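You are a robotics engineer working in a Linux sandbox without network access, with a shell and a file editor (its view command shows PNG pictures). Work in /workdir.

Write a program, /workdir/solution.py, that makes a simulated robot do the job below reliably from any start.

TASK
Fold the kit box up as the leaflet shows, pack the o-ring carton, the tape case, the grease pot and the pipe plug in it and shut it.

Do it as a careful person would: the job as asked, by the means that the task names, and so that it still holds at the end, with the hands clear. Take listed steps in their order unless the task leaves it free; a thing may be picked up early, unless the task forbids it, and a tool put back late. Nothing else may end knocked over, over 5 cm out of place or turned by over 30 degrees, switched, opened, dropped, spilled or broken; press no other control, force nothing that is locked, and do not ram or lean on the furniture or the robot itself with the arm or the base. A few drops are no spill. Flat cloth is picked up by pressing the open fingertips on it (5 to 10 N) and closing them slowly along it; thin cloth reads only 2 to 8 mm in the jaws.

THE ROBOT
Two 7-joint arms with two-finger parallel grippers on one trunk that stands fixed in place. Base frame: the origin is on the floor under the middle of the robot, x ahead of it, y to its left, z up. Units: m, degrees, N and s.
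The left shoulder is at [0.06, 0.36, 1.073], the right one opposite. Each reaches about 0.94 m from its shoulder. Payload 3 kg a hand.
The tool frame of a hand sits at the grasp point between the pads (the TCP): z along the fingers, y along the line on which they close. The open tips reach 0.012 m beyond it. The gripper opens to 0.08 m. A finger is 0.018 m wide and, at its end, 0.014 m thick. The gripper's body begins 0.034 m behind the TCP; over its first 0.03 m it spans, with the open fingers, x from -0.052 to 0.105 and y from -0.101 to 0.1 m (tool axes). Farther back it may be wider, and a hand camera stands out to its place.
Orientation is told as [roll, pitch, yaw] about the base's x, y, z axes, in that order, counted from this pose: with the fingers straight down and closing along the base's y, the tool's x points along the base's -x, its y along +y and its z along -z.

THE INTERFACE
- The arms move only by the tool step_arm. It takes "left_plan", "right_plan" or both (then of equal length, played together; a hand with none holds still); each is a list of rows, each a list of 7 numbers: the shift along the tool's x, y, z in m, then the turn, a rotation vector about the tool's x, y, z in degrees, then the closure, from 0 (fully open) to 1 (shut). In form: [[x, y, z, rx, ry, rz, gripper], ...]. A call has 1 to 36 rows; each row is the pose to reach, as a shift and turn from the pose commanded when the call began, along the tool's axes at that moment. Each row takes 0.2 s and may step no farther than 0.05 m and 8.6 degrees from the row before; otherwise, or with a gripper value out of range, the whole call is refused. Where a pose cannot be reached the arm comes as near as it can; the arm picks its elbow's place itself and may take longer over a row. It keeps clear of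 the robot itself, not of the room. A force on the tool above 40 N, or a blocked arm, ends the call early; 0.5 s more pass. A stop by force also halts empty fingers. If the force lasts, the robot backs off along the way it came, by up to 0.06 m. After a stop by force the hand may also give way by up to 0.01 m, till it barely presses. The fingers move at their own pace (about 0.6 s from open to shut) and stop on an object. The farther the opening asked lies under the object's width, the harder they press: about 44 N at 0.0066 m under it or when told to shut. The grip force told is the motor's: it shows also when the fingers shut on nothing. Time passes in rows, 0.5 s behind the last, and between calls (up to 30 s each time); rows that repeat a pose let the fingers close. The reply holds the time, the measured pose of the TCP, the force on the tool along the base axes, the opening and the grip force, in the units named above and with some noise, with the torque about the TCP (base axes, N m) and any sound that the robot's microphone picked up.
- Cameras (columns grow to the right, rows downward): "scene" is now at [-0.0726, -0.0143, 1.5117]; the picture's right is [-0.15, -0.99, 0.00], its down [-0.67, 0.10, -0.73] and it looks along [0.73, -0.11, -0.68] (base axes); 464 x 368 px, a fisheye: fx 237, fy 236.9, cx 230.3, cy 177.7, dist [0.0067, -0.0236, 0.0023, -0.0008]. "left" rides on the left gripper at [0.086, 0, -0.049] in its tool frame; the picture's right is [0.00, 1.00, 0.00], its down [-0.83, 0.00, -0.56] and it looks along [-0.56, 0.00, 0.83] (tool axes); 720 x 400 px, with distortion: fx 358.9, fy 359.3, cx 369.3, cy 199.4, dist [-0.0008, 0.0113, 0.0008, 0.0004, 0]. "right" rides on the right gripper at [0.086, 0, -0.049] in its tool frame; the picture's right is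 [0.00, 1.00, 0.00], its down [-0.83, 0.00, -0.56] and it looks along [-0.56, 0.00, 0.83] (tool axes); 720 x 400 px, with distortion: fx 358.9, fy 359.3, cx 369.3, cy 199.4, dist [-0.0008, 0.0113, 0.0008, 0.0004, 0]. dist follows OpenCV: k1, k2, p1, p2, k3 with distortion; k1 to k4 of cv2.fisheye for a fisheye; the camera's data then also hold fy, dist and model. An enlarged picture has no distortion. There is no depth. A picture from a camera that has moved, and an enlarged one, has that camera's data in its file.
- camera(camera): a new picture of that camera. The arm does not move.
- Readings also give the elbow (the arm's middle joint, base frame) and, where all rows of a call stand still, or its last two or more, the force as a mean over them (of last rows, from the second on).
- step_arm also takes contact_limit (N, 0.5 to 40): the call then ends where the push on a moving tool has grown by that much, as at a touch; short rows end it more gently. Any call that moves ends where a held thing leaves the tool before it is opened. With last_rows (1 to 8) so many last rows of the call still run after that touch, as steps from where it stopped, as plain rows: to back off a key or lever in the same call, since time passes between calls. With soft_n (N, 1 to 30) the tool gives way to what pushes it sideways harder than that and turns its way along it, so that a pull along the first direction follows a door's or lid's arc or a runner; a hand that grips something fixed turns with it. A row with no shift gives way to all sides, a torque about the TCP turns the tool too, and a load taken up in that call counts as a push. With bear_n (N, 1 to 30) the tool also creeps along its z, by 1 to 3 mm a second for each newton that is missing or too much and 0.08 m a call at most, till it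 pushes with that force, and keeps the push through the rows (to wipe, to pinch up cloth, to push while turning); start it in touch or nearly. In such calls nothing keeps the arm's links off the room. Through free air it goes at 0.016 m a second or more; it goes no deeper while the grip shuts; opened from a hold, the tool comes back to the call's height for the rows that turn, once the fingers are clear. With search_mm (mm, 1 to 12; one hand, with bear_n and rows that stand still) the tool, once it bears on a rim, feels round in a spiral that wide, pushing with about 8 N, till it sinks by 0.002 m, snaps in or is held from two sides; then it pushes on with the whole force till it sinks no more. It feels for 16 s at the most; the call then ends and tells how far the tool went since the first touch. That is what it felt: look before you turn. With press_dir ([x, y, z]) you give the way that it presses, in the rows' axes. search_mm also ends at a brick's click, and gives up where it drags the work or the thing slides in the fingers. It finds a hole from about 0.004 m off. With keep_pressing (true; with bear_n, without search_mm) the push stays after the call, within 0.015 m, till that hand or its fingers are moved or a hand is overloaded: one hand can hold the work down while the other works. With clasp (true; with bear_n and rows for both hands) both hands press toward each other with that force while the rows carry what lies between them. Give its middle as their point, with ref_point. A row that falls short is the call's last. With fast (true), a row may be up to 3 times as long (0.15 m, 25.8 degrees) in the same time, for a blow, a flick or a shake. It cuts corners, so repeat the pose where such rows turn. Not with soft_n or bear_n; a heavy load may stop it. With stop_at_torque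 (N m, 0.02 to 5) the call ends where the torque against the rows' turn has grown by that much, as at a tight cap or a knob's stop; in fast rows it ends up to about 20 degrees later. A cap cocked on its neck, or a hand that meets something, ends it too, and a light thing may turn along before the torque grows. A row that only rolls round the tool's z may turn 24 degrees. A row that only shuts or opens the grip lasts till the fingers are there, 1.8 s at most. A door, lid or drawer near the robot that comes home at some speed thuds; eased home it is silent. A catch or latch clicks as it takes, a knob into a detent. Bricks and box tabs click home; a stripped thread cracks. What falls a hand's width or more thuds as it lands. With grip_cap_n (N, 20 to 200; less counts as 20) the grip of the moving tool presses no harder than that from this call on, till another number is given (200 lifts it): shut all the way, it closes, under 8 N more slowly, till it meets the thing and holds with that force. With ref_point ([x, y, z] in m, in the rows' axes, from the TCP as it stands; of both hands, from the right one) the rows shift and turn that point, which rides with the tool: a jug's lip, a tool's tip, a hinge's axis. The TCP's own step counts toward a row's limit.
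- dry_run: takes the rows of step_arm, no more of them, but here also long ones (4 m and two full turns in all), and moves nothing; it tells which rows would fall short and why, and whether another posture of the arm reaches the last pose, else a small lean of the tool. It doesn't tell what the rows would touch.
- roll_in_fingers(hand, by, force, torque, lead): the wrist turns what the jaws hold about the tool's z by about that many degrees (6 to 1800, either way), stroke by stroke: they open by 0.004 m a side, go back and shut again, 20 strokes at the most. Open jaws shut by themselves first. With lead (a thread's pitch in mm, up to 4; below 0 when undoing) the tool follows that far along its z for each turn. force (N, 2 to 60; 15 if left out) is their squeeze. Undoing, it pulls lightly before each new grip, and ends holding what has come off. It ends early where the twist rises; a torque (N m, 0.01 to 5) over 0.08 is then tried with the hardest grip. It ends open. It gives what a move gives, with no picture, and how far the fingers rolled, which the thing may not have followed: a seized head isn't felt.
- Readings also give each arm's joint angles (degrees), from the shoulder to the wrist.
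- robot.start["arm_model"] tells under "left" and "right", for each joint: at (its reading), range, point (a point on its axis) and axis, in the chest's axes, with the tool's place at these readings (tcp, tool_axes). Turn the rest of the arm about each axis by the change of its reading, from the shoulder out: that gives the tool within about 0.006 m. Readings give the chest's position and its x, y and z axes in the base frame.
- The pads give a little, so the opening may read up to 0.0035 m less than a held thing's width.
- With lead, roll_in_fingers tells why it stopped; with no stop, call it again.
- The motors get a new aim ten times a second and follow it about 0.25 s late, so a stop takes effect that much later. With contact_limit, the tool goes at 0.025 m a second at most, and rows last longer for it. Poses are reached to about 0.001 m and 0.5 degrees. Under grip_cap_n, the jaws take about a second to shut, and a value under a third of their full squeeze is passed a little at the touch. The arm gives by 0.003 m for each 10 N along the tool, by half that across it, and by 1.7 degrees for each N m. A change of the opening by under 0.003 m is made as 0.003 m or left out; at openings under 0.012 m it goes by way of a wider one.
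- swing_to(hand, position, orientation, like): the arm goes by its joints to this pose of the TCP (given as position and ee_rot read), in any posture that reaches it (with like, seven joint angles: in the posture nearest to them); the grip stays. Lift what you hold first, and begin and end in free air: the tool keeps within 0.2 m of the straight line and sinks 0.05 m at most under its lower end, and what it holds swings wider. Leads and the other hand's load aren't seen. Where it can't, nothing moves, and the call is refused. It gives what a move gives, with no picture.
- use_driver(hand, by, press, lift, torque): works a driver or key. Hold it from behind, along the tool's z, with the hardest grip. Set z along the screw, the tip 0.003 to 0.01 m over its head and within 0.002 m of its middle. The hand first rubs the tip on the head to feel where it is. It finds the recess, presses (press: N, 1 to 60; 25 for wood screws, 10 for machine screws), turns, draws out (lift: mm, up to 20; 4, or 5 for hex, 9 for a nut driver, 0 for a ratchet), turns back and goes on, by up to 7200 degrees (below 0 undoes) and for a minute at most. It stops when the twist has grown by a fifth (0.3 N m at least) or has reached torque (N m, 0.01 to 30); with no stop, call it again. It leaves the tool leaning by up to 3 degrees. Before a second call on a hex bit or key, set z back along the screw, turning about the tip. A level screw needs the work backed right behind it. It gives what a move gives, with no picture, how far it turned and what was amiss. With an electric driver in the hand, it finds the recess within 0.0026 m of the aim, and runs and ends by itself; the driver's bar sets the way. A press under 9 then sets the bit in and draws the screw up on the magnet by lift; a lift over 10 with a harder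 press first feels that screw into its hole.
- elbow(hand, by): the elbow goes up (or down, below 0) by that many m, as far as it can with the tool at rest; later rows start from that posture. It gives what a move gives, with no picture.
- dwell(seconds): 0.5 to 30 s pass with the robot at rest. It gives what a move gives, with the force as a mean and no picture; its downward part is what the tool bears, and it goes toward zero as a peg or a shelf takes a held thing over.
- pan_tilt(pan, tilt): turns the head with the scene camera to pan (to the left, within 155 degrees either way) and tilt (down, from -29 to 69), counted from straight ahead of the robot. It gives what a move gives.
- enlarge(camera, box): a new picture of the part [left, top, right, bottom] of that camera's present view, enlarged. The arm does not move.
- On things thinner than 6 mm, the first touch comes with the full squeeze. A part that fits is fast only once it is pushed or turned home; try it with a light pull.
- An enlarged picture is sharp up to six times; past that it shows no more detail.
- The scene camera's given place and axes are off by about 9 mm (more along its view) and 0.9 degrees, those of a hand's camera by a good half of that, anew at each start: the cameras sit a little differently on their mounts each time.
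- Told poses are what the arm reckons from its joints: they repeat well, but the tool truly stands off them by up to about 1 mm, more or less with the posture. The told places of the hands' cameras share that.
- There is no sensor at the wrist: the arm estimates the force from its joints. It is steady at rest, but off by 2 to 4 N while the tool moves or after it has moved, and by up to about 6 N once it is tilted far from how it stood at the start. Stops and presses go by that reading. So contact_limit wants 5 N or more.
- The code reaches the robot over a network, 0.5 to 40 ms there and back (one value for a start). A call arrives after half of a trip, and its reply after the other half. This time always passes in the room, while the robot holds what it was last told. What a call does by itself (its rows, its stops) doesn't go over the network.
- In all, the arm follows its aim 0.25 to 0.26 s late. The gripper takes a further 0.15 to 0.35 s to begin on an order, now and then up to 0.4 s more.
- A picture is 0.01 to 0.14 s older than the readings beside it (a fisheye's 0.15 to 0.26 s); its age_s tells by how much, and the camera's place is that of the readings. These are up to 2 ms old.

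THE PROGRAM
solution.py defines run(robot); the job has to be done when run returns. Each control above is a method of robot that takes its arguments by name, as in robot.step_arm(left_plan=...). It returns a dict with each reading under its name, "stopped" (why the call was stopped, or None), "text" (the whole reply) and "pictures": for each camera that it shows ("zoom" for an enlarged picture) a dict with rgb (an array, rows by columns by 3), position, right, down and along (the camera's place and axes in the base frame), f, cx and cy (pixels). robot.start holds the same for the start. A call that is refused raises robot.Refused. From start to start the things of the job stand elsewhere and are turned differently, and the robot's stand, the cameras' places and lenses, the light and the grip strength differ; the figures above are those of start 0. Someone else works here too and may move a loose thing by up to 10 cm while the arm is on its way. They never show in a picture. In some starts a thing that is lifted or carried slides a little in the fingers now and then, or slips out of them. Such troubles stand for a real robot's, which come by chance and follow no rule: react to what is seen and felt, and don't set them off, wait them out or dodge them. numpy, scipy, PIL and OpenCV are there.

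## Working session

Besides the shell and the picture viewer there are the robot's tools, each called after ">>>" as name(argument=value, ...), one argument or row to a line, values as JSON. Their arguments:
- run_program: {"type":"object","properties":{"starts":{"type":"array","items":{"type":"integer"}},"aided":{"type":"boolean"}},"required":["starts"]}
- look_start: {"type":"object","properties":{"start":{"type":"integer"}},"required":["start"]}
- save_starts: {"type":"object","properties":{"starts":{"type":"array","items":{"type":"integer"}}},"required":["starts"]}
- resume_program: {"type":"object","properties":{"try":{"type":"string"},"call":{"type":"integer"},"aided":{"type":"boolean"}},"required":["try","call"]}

Start 0 reads:
t: 0.0
left_position: [0.4078, 0.0463, 1.0832]
left_ee_rot: [0.0, 0.0, 0.1]
left_contact_force: [0.0, 0.0, 0.0]
left_moment: [0.0, 0.0, 0.0]
left_grip_width: 0.08
left_finger_force: 0.1
left_joint angles: [32.0, -14.3, 9.5, 132.4, 2.7, 61.7, 40.0]
left_elbow: [0.0527, 0.348, 1.399]
right_position: [0.4145, -0.3704, 1.0364]
right_ee_rot: [-0.2, -0.2, 0.1]
right_contact_force: [0.0, 0.0, 0.0]
right_moment: [0.0, 0.0, 0.0]
right_grip_width: 0.08
right_finger_force: 0.1
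right_joint angles: [-1.9, -32.7, 0.3, 155.8, 0.0, 56.6, -1.8]
right_elbow: [-0.0409, -0.356, 1.384]
chest position: [0.0001, 0.0, 1.073]
chest axes: [[1.0, 0.0004, 0.0], [-0.0004, 1.0, 0.0], [0.0, 0.0, 1.0]]
head pan, tilt: [-8.8, 42.7]
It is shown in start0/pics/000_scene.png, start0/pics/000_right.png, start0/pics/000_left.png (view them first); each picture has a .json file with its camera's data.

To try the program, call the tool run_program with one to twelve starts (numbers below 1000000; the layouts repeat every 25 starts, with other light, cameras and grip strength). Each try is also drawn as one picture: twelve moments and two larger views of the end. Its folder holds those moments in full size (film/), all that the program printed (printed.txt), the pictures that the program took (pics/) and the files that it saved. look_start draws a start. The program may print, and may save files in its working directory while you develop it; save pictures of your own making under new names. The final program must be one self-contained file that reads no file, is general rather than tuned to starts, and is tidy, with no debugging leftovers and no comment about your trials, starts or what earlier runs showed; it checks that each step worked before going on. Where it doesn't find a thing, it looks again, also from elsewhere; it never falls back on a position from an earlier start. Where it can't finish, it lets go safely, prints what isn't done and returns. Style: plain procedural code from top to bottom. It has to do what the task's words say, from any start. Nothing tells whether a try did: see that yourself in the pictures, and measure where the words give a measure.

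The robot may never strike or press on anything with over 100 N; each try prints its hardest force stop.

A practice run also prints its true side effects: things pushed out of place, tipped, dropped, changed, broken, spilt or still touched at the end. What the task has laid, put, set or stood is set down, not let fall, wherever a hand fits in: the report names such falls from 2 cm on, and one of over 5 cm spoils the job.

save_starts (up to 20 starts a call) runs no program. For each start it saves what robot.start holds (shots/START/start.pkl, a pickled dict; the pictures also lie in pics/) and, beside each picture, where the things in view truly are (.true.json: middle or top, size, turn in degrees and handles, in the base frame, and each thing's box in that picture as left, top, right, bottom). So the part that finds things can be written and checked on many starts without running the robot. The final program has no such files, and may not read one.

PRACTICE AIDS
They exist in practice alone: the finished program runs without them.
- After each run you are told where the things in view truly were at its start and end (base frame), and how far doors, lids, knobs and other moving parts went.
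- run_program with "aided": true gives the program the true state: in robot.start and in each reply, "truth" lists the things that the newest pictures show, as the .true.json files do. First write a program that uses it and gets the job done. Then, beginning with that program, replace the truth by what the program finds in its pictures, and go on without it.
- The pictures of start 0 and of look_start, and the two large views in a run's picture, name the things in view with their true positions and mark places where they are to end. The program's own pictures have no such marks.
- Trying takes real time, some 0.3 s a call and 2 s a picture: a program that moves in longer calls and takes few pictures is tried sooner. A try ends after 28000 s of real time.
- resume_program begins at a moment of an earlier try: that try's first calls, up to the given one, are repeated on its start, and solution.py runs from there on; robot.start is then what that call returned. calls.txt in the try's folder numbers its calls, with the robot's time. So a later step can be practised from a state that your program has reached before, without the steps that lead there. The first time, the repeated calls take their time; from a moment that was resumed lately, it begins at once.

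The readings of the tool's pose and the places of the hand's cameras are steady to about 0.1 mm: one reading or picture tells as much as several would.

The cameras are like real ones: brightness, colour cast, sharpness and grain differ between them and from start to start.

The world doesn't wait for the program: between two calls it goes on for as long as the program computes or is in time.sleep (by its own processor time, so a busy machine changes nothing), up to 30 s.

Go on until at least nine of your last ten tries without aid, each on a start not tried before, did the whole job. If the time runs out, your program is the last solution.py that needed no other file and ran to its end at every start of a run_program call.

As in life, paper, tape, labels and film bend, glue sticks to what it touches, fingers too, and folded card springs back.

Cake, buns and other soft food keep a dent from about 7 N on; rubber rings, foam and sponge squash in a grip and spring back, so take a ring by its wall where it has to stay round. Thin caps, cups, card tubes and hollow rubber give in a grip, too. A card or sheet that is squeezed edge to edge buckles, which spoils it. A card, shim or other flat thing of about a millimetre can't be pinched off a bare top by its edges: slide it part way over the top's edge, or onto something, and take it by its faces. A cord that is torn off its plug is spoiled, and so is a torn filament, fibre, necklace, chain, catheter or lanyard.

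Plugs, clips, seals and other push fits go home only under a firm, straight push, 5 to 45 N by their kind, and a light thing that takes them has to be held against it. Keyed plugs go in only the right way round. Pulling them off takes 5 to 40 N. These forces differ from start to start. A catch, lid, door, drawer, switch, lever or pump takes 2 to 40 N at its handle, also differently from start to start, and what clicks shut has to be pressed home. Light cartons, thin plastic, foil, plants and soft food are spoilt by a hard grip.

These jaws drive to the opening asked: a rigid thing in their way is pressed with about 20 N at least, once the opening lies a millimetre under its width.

```bash
cd /workdir; ls -laR . | head -50; cat start0/pics/*.json; nproc; free -g; python3 -c "import cv2,scipy,numpy;print(cv2.__version__,scipy.__version__,numpy.__version__)"
```

```text
.:
total 16
drwxr-xr-x  4 agent agent 4096 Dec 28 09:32 .
drwxr-xr-x 22 root  root  4096 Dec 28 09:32 ..
drwxr-xr-x  2 agent agent 4096 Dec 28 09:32 pics
drwxr-xr-x  3 agent agent 4096 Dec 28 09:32 start0

./pics:
total 8
drwxr-xr-x 2 agent agent 4096 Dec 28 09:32 .
drwxr-xr-x 4 agent agent 4096 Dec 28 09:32 ..

./start0:
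total 12
drwxr-xr-x 3 agent agent 4096 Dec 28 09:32 .
drwxr-xr-x 4 agent agent 4096 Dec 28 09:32 ..
drwxr-xr-x 2 agent agent 4096 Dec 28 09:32 pics

./start0/pics:
total 1064
drwxr-xr-x 2 agent agent   4096 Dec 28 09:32 .
drwxr-xr-x 3 agent agent   4096 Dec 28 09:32 ..
-rw-r--r-- 1 agent agent    274 Jan  1  1970 000_left.json
-rw-r--r-- 1 agent agent 383137 Jan  1  1970 000_left.png
-rw-r--r-- 1 agent agent    273 Jan  1  1970 000_right.json
-rw-r--r-- 1 agent agent 426531 Jan  1  1970 000_right.png
-rw-r--r-- 1 agent agent    277 Jan  1  1970 000_scene.json
-rw-r--r-- 1 agent agent 253900 Jan  1  1970 000_scene.png
{"position": [0.3221, 0.0468, 1.1304], "right": [-0.0011, 1.0, -0.0005], "down": [0.8274, 0.0012, 0.5616], "along": [0.5616, 0.0002, -0.8274], "f": 358.9, "cx": 369.3, "cy": 199.4, "fy": 359.3, "dist": [-0.0008, 0.0113, 0.0008, 0.0004, 0], "model": "radial", "age_s": 0.025}{"position": [0.3284, -0.3707, 1.0858], "right": [-0.0025, 1.0, -0.003], "down": [0.825, 0.0038, 0.5652], "along": [0.5652, -0.0011, -0.825], "f": 358.9, "cx": 369.3, "cy": 199.4, "fy": 359.3, "dist": [-0.0008, 0.0113, 0.0008, 0.0004, 0], "model": "radial", "age_s": 0.045}{"position": [-0.0726, -0.0143, 1.5117], "right": [-0.1532, -0.9882, 0.0], "down": [-0.6701, 0.1039, -0.735], "along": [0.7263, -0.1126, -0.6781], "f": 237.0, "cx": 230.3, "cy": 177.7, "fy": 236.9, "dist": [0.0067, -0.0236, 0.0023, -0.0008], "model": "fisheye", "age_s": 0.157}2
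               total        used        free      shared  buff/cache   available
Mem:               3           0           3           0           0           3
Swap:              0           0           0
4.12.0 1.16.1 2.3.5
```

View /workdir/start0/pics/000_scene.png

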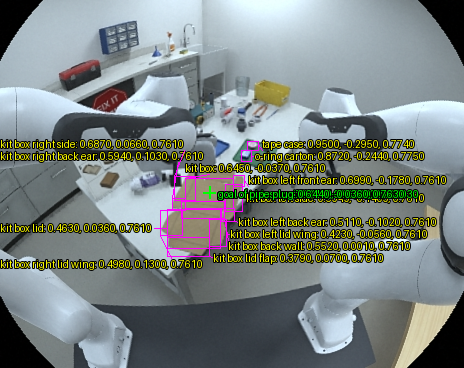

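View /workdir/start0/pics/000_right.png

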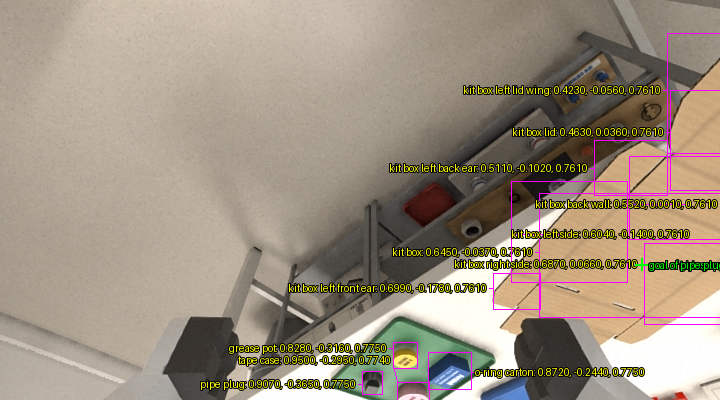

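View /workdir/start0/pics/000_left.png

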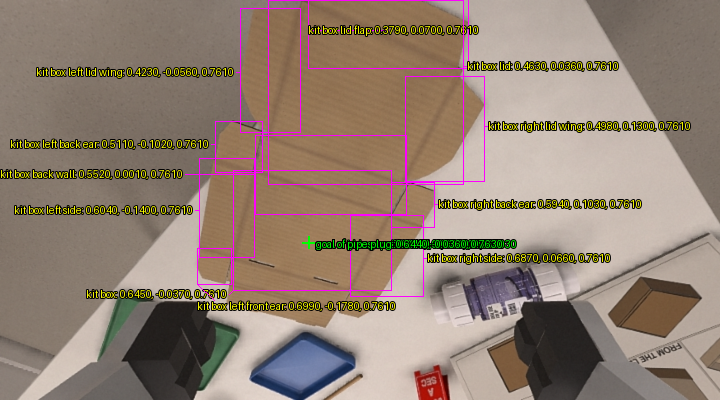

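>>> save_starts(
  starts=[0,1,2,3,4,5,6,7,8,9,10,11,12,13,14,15,16,17,18,19],
)

```text
shots/0: start.pkl, pics/000_scene.true.json, pics/000_right.true.json, pics/000_left.true.json
shots/1: start.pkl, pics/000_scene.true.json, pics/000_right.true.json, pics/000_left.true.json
shots/2: start.pkl, pics/000_scene.true.json, pics/000_right.true.json, pics/000_left.true.json
shots/3: start.pkl, pics/000_scene.true.json, pics/000_right.true.json, pics/000_left.true.json
shots/4: start.pkl, pics/000_scene.true.json, pics/000_right.true.json, pics/000_left.true.json
shots/5: start.pkl, pics/000_scene.true.json, pics/000_right.true.json, pics/000_left.true.json
shots/6: start.pkl, pics/000_scene.true.json, pics/000_right.true.json, pics/000_left.true.json
shots/7: start.pkl, pics/000_scene.true.json, pics/000_right.true.json, pics/000_left.true.json
shots/8: start.pkl, pics/000_scene.true.json, pics/000_right.true.json, pics/000_left.true.json
shots/9: start.pkl, pics/000_scene.true.json, pics/000_right.true.json, pics/000_left.true.json
shots/10: start.pkl, pics/000_scene.true.json, pics/000_right.true.json, pics/000_left.true.json
shots/11: start.pkl, pics/000_scene.true.json, pics/000_right.true.json, pics/000_left.true.json
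shots/12: start.pkl, pics/000_scene.true.json, pics/000_right.true.json, pics/000_left.true.json
shots/13: start.pkl, pics/000_scene.true.json, pics/000_right.true.json, pics/000_left.true.json
shots/14: start.pkl, pics/000_scene.true.json, pics/000_right.true.json, pics/000_left.true.json
shots/15: start.pkl, pics/000_scene.true.json, pics/000_right.true.json, pics/000_left.true.json
shots/16: start.pkl, pics/000_scene.true.json, pics/000_right.true.json, pics/000_left.true.json
shots/17: start.pkl, pics/000_scene.true.json, pics/000_right.true.json, pics/000_left.true.json
shots/18: start.pkl, pics/000_scene.true.json, pics/000_right.true.json, pics/000_left.true.json
shots/19: start.pkl, pics/000_scene.true.json, pics/000_right.true.json, pics/000_left.true.json
```

>>> save_starts(
  starts=[20,21,22,23,24],
)

```text
shots/20: start.pkl, pics/000_scene.true.json, pics/000_right.true.json, pics/000_left.true.json
shots/21: start.pkl, pics/000_scene.true.json, pics/000_right.true.json, pics/000_left.true.json
shots/22: start.pkl, pics/000_scene.true.json, pics/000_right.true.json, pics/000_left.true.json
shots/23: start.pkl, pics/000_scene.true.json, pics/000_right.true.json, pics/000_left.true.json
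shots/24: start.pkl, pics/000_scene.true.json, pics/000_right.true.json, pics/000_left.true.json
```

```bash
cd /workdir; ls shots/0 shots/0/pics; cat shots/0/pics/000_scene.true.json; echo; python3 -c "
import pickle
d=pickle.load(open('shots/0/start.pkl','rb'))
for k,v in d.items():
    if k=='pictures':
        for c,p in v.items(): print(c,{a:(b if a!='rgb' else b.shape) for a,b in p.items()})
    else: print(k,':',v)
"
```

```text
shots/0:
pics
start.pkl

shots/0/pics:
000_left.json
000_left.png
000_left.true.json
000_right.json
000_right.png
000_right.true.json
000_scene.json
000_scene.png
000_scene.true.json
{"time_s": 0.0, "things": [{"name": "kit box", "centre": [0.645, -0.037, 0.761], "size": [0.173, 0.153, 0.003], "yaw": 68.0, "tilt": 0, "foot_top_z": [0.76, 0.763], "box": [185, 178, 233, 208]}, {"name": "o-ring carton", "centre": [0.872, -0.244, 0.775], "size": [0.056, 0.038, 0.022], "yaw": -32.0, "tilt": 0, "foot_top_z": [0.764, 0.786], "box": [241, 150, 251, 161]}, {"name": "kit box inside", "top": [0.644, -0.036, 0.763], "size": [0.146, 0.116], "yaw": 68.0}, {"name": "tape case", "centre": [0.95, -0.295, 0.774], "size": [0.052, 0.052, 0.02], "yaw": -32.0, "tilt": 0, "foot_top_z": [0.764, 0.784], "box": [247, 141, 258, 150]}, {"name": "grease pot", "centre": [0.828, -0.316, 0.775], "size": [0.036, 0.036, 0.022], "yaw": -32.0, "tilt": 0, "foot_top_z": [0.764, 0.786]}, {"name": "pipe plug", "centre": [0.907, -0.365, 0.775], "size": [0.032, 0.032, 0.023], "yaw": -17.0, "tilt": 0, "foot_top_z": [0.764, 0.787]}, {"name": "kit box lid flap", "centre": [0.379, 0.07, 0.761], "handles": [[0.367, 0.075, 0.761]], "moves": "turns", "axis": [0.37, 0.93, 0.0], "pivot": [0.397, 0.063, 0.761], "now": 0.0, "shut_open": [90.0, 0.0], "box": [167, 237, 209, 256]}, {"name": "kit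 box lid", "centre": [0.463, 0.036, 0.761], "moves": "turns", "axis": [0.37, 0.93, 0.0], "pivot": [0.53, 0.009, 0.761], "now": -0.0, "shut_open": [90.0, 0.0], "box": [167, 209, 220, 248]}, {"name": "kit box left lid wing", "centre": [0.423, -0.056, 0.761], "handles": [[0.408, -0.064, 0.761]], "moves": "turns", "axis": [-0.93, 0.37, 0.0], "pivot": [0.433, -0.04, 0.761], "now": 0.0, "shut_open": [90.0, 0.0], "box": [209, 219, 226, 246]}, {"name": "kit box right lid wing", "centre": [0.498, 0.13, 0.761], "handles": [[0.493, 0.147, 0.761]], "moves": "turns", "axis": [0.93, -0.37, 0.0], "pivot": [0.494, 0.112, 0.761], "now": 0.0, "shut_open": [90.0, 0.0], "box": [160, 210, 182, 235]}, {"name": "kit box back wall", "centre": [0.552, 0.001, 0.761], "moves": "turns", "axis": [0.37, 0.93, 0.0], "pivot": [0.574, -0.008, 0.761], "now": 0.0, "shut_open": [90.0, 0.0], "box": [181, 201, 224, 218]}, {"name": "kit box left back ear", "centre": [0.511, -0.102, 0.761], "handles": [[0.496, -0.086, 0.761]], "moves": "turns", "axis": [0.37, 0.93, 0.0], "pivot": [0.536, -0.113, 0.761], "now": 0.0, "shut_open": [90.0, 0.0], "box": [221, 208, 234, 221]}, {"name": "kit box right back ear", "centre": [0.594, 0.103, 0.761], "handles": [[0.573, 0.107, 0.761]], "moves": "turns", "axis": [0.37, 0.93, 0.0], "pivot": [0.619, 0.093, 0.761], "now": -0.0, "shut_open": [90.0, 0.0], "box": [172, 198, 185, 210]}, {"name": "kit box left side", "centre": [0.604, -0.14, 0.761], "moves": "turns", "axis": [-0.93, 0.37, 0.0], "pivot": [0.613, -0.117, 0.761], "now": -0.0, "shut_open": [90.0, 0.0], "box": [225, 184, 242, 211]}, {"name": "kit box right side", "centre": [0.687, 0.066, 0.761], "moves": "turns", "axis": [0.93, -0.37, 0.0], "pivot": [0.678, 0.043, 0.761], "now": -0.0, "shut_open": [90.0, 0.0], "box": [174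, 176, 195, 200]}, {"name": "kit box left front ear", "centre": [0.699, -0.178, 0.761], "handles": [[0.724, -0.177, 0.761]], "moves": "turns", "axis": [-0.37, -0.93, 0.0], "pivot": [0.672, -0.168, 0.761], "now": 0.0, "shut_open": [90.0, 0.0], "box": [233, 175, 244, 186]}]}
stopped : None
text : t: 0.0
left_position: [0.4078, 0.0463, 1.0832]
left_ee_rot: [0.0, 0.0, 0.1]
left_contact_force: [0.0, 0.0, 0.0]
left_moment: [0.0, 0.0, 0.0]
left_grip_width: 0.08
left_finger_force: 0.1
left_joint angles: [32.0, -14.3, 9.5, 132.4, 2.7, 61.7, 40.0]
left_elbow: [0.0527, 0.348, 1.399]
right_position: [0.4145, -0.3704, 1.0364]
right_ee_rot: [-0.2, -0.2, 0.1]
right_contact_force: [0.0, 0.0, 0.0]
right_moment: [0.0, 0.0, 0.0]
right_grip_width: 0.08
right_finger_force: 0.1
right_joint angles: [-1.9, -32.7, 0.3, 155.8, 0.0, 56.6, -1.8]
right_elbow: [-0.0409, -0.356, 1.384]
chest position: [0.0001, 0.0, 1.073]
chest axes: [[1.0, 0.0004, 0.0], [-0.0004, 1.0, 0.0], [0.0, 0.0, 1.0]]
head pan, tilt: [-8.8, 42.7]
t : 0.0
left_position : [0.4078, 0.0463, 1.0832]
left_ee_rot : [0.0, 0.0, 0.1]
left_contact_force : [0.0, 0.0, 0.0]
left_moment : [0.0, 0.0, 0.0]
left_grip_width : 0.08
left_finger_force : 0.1
left_joint angles : [32.0, -14.3, 9.5, 132.4, 2.7, 61.7, 40.0]
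left_elbow : [0.0527, 0.348, 1.399]
right_position : [0.4145, -0.3704, 1.0364]
right_ee_rot : [-0.2, -0.2, 0.1]
right_contact_force : [0.0, 0.0, 0.0]
right_moment : [0.0, 0.0, 0.0]
right_grip_width : 0.08
right_finger_force : 0.1
right_joint angles : [-1.9, -32.7, 0.3, 155.8, 0.0, 56.6, -1.8]
right_elbow : [-0.0409, -0.356, 1.384]
chest position : [0.0001, 0.0, 1.073]
chest axes : [[1.0, 0.0004, 0.0], [-0.0004, 1.0, 0.0], [0.0, 0.0, 1.0]]
head pan, tilt : [-8.8, 42.7]
scene {'position': array([-0.0726, -0.0143,  1.5117]), 'right': array([-0.1532, -0.9882,  0.    ]), 'down': array([-0.6701,  0.1039, -0.735 ]), 'along': array([ 0.7263, -0.1126, -0.6781]), 'f': 237.0, 'cx': 230.3, 'cy': 177.7, 'fy': 236.9, 'dist': array([ 0.0067, -0.0236,  0.0023, -0.0008]), 'model': 'fisheye', 'age_s': 0.157, 'rgb': (368, 464, 3)}
right {'position': array([ 0.3284, -0.3707,  1.0858]), 'right': array([-0.0025,  1.    , -0.003 ]), 'down': array([0.825 , 0.0038, 0.5652]), 'along': array([ 0.5652, -0.0011, -0.825 ]), 'f': 358.9, 'cx': 369.3, 'cy': 199.4, 'fy': 359.3, 'dist': array([-0.0008,  0.0113,  0.0008,  0.0004,  0.    ]), 'model': 'radial', 'age_s': 0.045, 'rgb': (400, 720, 3)}
left {'position': array([0.3221, 0.0468, 1.1304]), 'right': array([-1.1e-03,  1.0e+00, -5.0e-04]), 'down': array([0.8274, 0.0012, 0.5616]), 'along': array([ 5.616e-01,  2.000e-04, -8.274e-01]), 'f': 358.9, 'cx': 369.3, 'cy': 199.4, 'fy': 359.3, 'dist': array([-0.0008,  0.0113,  0.0008,  0.0004,  0.    ]), 'model': 'radial', 'age_s': 0.025, 'rgb': (400, 720, 3)}
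arm_model : {'left': {'at': [31.96, -14.3, 9.52, 132.41, 2.66, 61.72, 39.96], 'range': [[-164.0, 164.0], [-99.0, 99.0], [-164.0, 164.0], [6.0, 174.0], [-164.0, 164.0], [-33.0, 179.0], [-209.0, 119.0]], 'point': [[0.06, 0.36, 0.0], [0.06, 0.36, 0.0], [-0.0062, 0.4013, 0.3062], [0.0535, 0.348, 0.3263], [0.3403, 0.103, 0.217], [0.3403, 0.103, 0.217], [0.4078, 0.0465, 0.11]], 'axis': [[0.0, 0.0, -1.0], [0.5293, 0.8485, 0.0], [0.2095, -0.1307, -0.969], [0.658, 0.7519, 0.0409], [-0.6754, 0.5652, 0.4737], [0.6418, 0.7669, -0.0001], [-0.0001, 0.0001, 1.0]], 'slides': [False, False, False, False, False, False, False], 'tcp': [0.4078, 0.0465, 0.01], 'tool_axes': [[-1.0, -0.0005, -0.0001], [-0.0005, 1.0, -0.0001], [0.0001, -0.0001, -1.0]]}, 'right': {'at': [-1.94, -32.68, 0.28, 155.78, -0.01, 56.65, -1.81], 'range': [[-164.0, 164.0], [-99.0, 99.0], [-164.0, 164.0], [6.0, 174.0], [-164.0, 164.0], [-33.0, 179.0], [-209.0, 119.0]], 'point': [[0.06, -0.36, 0.0], [0.06, -0.36, 0.0], [-0.1105, -0.3542, 0.266], [-0.0411, -0.3562, 0.3105], [0.3255, -0.3675, 0.1699], [0.3255, -0.3675, 0.1699], [0.4139, -0.3704, 0.0633]], 'axis': [[0.0, 0.0, 1.0], [0.0339, 0.9994, 0.0], [-0.5396, 0.0183, 0.8417], [0.0298, 0.9996, -0.0026], [0.8373, -0.0264, -0.5461], [0.0297, 0.9996, -0.0028], [0.0043, -0.0029, -1.0]], 'slides': [False, False, False, False, False, False, False], 'tcp': [0.4143, -0.3707, -0.0367], 'tool_axes': [[-1.0, -0.0019, -0.0043], [-0.0019, 1.0, -0.0029], [0.0043, -0.0029, -1.0]]}}
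```

```bash
cd /workdir; mkdir -p v; python3 -c "
import pickle,cv2,numpy as np
for cam in ['scene','left','right']:
    ims=[]
    for s in range(25):
        d=pickle.load(open(f'shots/{s}/start.pkl','rb'))
        im=d[cam]['rgb'][:,:,::-1].copy() if cam in d else d['pictures'][cam]['rgb'][:,:,::-1].copy()
        cv2.putText(im,str(s),(5,25),0,1,(0,0,255),2)
        if cam!='scene': im=cv2.resize(im,None,fx=.55,fy=.55,interpolation=cv2.INTER_AREA)
        else: im=cv2.resize(im,None,fx=.85,fy=.85,interpolation=cv2.INTER_AREA)
        ims.append(im)
    cv2.imwrite(f'v/all_{cam}.png',np.vstack([np.hstack(ims[i*5:i*5+5]) for i in range(5)]))
"
python3 -c "
import json,glob
for s in range(25):
    T={}
    for c in ['scene','left','right']:
        for t in json.load(open(f'shots/{s}/pics/000_{c}.true.json'))['things']: T[t['name']]=t
    print(s,len(T),[(n[:5],T[n].get('centre'),T[n].get('yaw')) for n in ['kit box','o-ring carton','tape case','grease pot','pipe plug'] if n in T], T.get('kit box',{}).get('size'))
    al=globals().setdefault('al',set()); al|=set(T)
print(al)
"
```

```text
0 16 [('kit b', [0.645, -0.037, 0.761], 68.0), ('o-rin', [0.872, -0.244, 0.775], -32.0), ('tape ', [0.95, -0.295, 0.774], -32.0), ('greas', [0.828, -0.316, 0.775], -32.0), ('pipe ', [0.907, -0.365, 0.775], -17.0)] [0.173, 0.153, 0.003]
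1 16 [('kit b', [0.565, -0.074, 0.761], 28.0), ('o-rin', [0.835, -0.327, 0.775], -38.0), ('tape ', [0.907, -0.386, 0.774], -38.0), ('greas', [0.783, -0.393, 0.775], -38.0), ('pipe ', [0.856, -0.451, 0.775], -23.0)] [0.173, 0.153, 0.003]
2 16 [('kit b', [0.641, 0.007, 0.761], 54.0), ('o-rin', [0.866, -0.232, 0.775], -43.0), ('tape ', [0.934, -0.296, 0.774], -43.0), ('greas', [0.81, -0.294, 0.775], -43.0), ('pipe ', [0.878, -0.357, 0.775], -28.0)] [0.173, 0.153, 0.003]
3 16 [('kit b', [0.546, -0.146, 0.761], 71.0), ('o-rin', [0.79, -0.375, 0.775], -46.0), ('tape ', [0.853, -0.443, 0.774], -46.0), ('greas', [0.73, -0.433, 0.775], -46.0), ('pipe ', [0.794, -0.5, 0.775], -31.0)] [0.173, 0.153, 0.003]
4 16 [('kit b', [0.643, -0.054, 0.761], 45.0), ('o-rin', [0.888, -0.222, 0.775], -45.0), ('tape ', [0.952, -0.289, 0.774], -45.0), ('greas', [0.829, -0.282, 0.775], -45.0), ('pipe ', [0.895, -0.347, 0.775], -30.0)] [0.173, 0.153, 0.003]
5 16 [('kit b', [0.543, -0.096, 0.761], 56.0), ('o-rin', [0.826, -0.318, 0.775], -45.0), ('tape ', [0.891, -0.385, 0.774], -45.0), ('greas', [0.767, -0.378, 0.775], -45.0), ('pipe ', [0.833, -0.444, 0.775], -30.0)] [0.173, 0.153, 0.003]
6 16 [('kit b', [0.605, -0.089, 0.761], 50.0), ('o-rin', [0.85, -0.279, 0.775], -43.0), ('tape ', [0.917, -0.344, 0.774], -43.0), ('greas', [0.793, -0.341, 0.775], -43.0), ('pipe ', [0.861, -0.404, 0.775], -28.0)] [0.173, 0.153, 0.003]
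7 16 [('kit b', [0.549, -0.148, 0.761], 50.0), ('o-rin', [0.792, -0.369, 0.775], -47.0), ('tape ', [0.854, -0.438, 0.774], -47.0), ('greas', [0.731, -0.426, 0.775], -47.0), ('pipe ', [0.794, -0.494, 0.775], -32.0)] [0.173, 0.153, 0.003]
8 16 [('kit b', [0.641, 0.016, 0.761], 26.0), ('o-rin', [0.852, -0.232, 0.775], -34.0), ('tape ', [0.929, -0.285, 0.774], -34.0), ('greas', [0.806, -0.302, 0.775], -34.0)] [0.173, 0.153, 0.003]
9 16 [('kit b', [0.64, -0.038, 0.761], 38.0), ('o-rin', [0.843, -0.212, 0.775], -42.0), ('tape ', [0.912, -0.275, 0.774], -42.0), ('greas', [0.788, -0.275, 0.775], -42.0), ('pipe ', [0.857, -0.336, 0.775], -27.0)] [0.173, 0.153, 0.003]
10 16 [('kit b', [0.612, -0.035, 0.761], 46.0), ('o-rin', [0.823, -0.21, 0.775], -42.0), ('tape ', [0.891, -0.273, 0.774], -42.0), ('greas', [0.767, -0.272, 0.775], -42.0), ('pipe ', [0.836, -0.334, 0.775], -27.0)] [0.173, 0.153, 0.003]
11 16 [('kit b', [0.638, 0.001, 0.761], 72.0), ('o-rin', [0.907, -0.255, 0.775], -132.0), ('tape ', [0.842, -0.322, 0.774], -132.0), ('greas', [0.845, -0.198, 0.775], -132.0), ('pipe ', [0.782, -0.267, 0.775], -117.0)] [0.173, 0.153, 0.003]
12 16 [('kit b', [0.611, -0.109, 0.761], 44.0), ('o-rin', [0.817, -0.318, 0.775], -49.0), ('tape ', [0.877, -0.389, 0.774], -49.0), ('greas', [0.754, -0.373, 0.775], -49.0), ('pipe ', [0.815, -0.443, 0.775], -34.0)] [0.173, 0.153, 0.003]
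13 16 [('kit b', [0.643, -0.031, 0.761], 42.0), ('o-rin', [0.851, -0.254, 0.775], -57.0), ('tape ', [0.901, -0.332, 0.774], -57.0), ('greas', [0.781, -0.3, 0.775], -57.0), ('pipe ', [0.832, -0.378, 0.775], -42.0)] [0.173, 0.153, 0.003]
14 16 [('kit b', [0.666, -0.031, 0.761], 74.0), ('o-rin', [0.869, -0.23, 0.775], -45.0), ('tape ', [0.933, -0.298, 0.774], -45.0), ('greas', [0.81, -0.29, 0.775], -45.0), ('pipe ', [0.875, -0.356, 0.775], -30.0)] [0.173, 0.153, 0.003]
15 16 [('kit b', [0.621, -0.054, 0.761], 53.0), ('o-rin', [0.851, -0.284, 0.775], -46.0), ('tape ', [0.915, -0.352, 0.774], -46.0), ('greas', [0.791, -0.343, 0.775], -46.0), ('pipe ', [0.856, -0.41, 0.775], -31.0)] [0.173, 0.153, 0.003]
16 15 [('kit b', [0.643, 0.01, 0.761], 68.0), ('o-rin', [0.848, -0.205, 0.775], -43.0), ('tape ', [0.915, -0.27, 0.774], -43.0), ('greas', [0.791, -0.266, 0.775], -43.0), ('pipe ', [0.858, -0.33, 0.775], -28.0)] [0.173, 0.153, 0.003]
17 16 [('kit b', [0.648, 0.025, 0.761], 58.0), ('o-rin', [0.849, -0.308, 0.775], 139.0), ('tape ', [0.78, -0.246, 0.774], 139.0), ('greas', [0.904, -0.244, 0.775], 139.0), ('pipe ', [0.834, -0.184, 0.775], 154.0)] [0.173, 0.153, 0.003]
18 16 [('kit b', [0.628, -0.022, 0.761], 37.0), ('o-rin', [0.866, -0.221, 0.775], -35.0), ('tape ', [0.941, -0.277, 0.774], -35.0), ('greas', [0.818, -0.29, 0.775], -35.0), ('pipe ', [0.894, -0.343, 0.775], -20.0)] [0.173, 0.153, 0.003]
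19 16 [('kit b', [0.618, 0.033, 0.761], 25.0), ('o-rin', [0.875, -0.22, 0.775], -44.0), ('tape ', [0.941, -0.286, 0.774], -44.0), ('greas', [0.817, -0.28, 0.775], -44.0), ('pipe ', [0.884, -0.345, 0.775], -29.0)] [0.173, 0.153, 0.003]
20 16 [('kit b', [0.622, 0.048, 0.761], 62.0), ('o-rin', [0.833, -0.199, 0.775], -55.0), ('tape ', [0.885, -0.276, 0.774], -55.0), ('greas', [0.765, -0.247, 0.775], -55.0), ('pipe ', [0.819, -0.323, 0.775], -40.0)] [0.173, 0.153, 0.003]
21 16 [('kit b', [0.631, -0.063, 0.761], 33.0), ('o-rin', [0.858, -0.275, 0.775], -39.0), ('tape ', [0.929, -0.334, 0.774], -39.0), ('greas', [0.805, -0.34, 0.775], -39.0), ('pipe ', [0.878, -0.398, 0.775], -24.0)] [0.173, 0.153, 0.003]
22 16 [('kit b', [0.541, -0.153, 0.761], 44.0), ('o-rin', [0.706, -0.42, 0.775], 51.0), ('tape ', [0.767, -0.35, 0.774], 51.0), ('greas', [0.771, -0.474, 0.775], 51.0), ('pipe ', [0.83, -0.402, 0.775], 66.0)] [0.173, 0.153, 0.003]
23 16 [('kit b', [0.614, 0.039, 0.761], 30.0), ('o-rin', [0.829, -0.318, 0.775], 122.0), ('tape ', [0.782, -0.238, 0.774], 122.0), ('greas', [0.901, -0.274, 0.775], 122.0), ('pipe ', [0.852, -0.195, 0.775], 137.0)] [0.173, 0.153, 0.003]
24 16 [('kit b', [0.61, 0.013, 0.761], 54.0), ('o-rin', [0.857, -0.186, 0.775], -47.0), ('tape ', [0.918, -0.256, 0.774], -47.0), ('greas', [0.795, -0.242, 0.775], -47.0), ('pipe ', [0.858, -0.311, 0.775], -32.0)] [0.173, 0.153, 0.003]
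{'outlet union nut', 'kit box right side', 'kit box lid', 'kit box lid flap', 'kit box right front ear', 'kit box inside', 'o-ring carton', 'kit box back wall', 'kit box left side', 'kit box right lid wing', 'kit box', 'pipe plug', 'kit box left lid wing', 'kit box left front ear', 'outlet tailpiece', 'kit box front wall', 'tape case', 'kit box left back ear', 'inlet union nut', 'clear check valve', 'inlet tailpiece', 'grease pot', 'kit box right back ear'}
```

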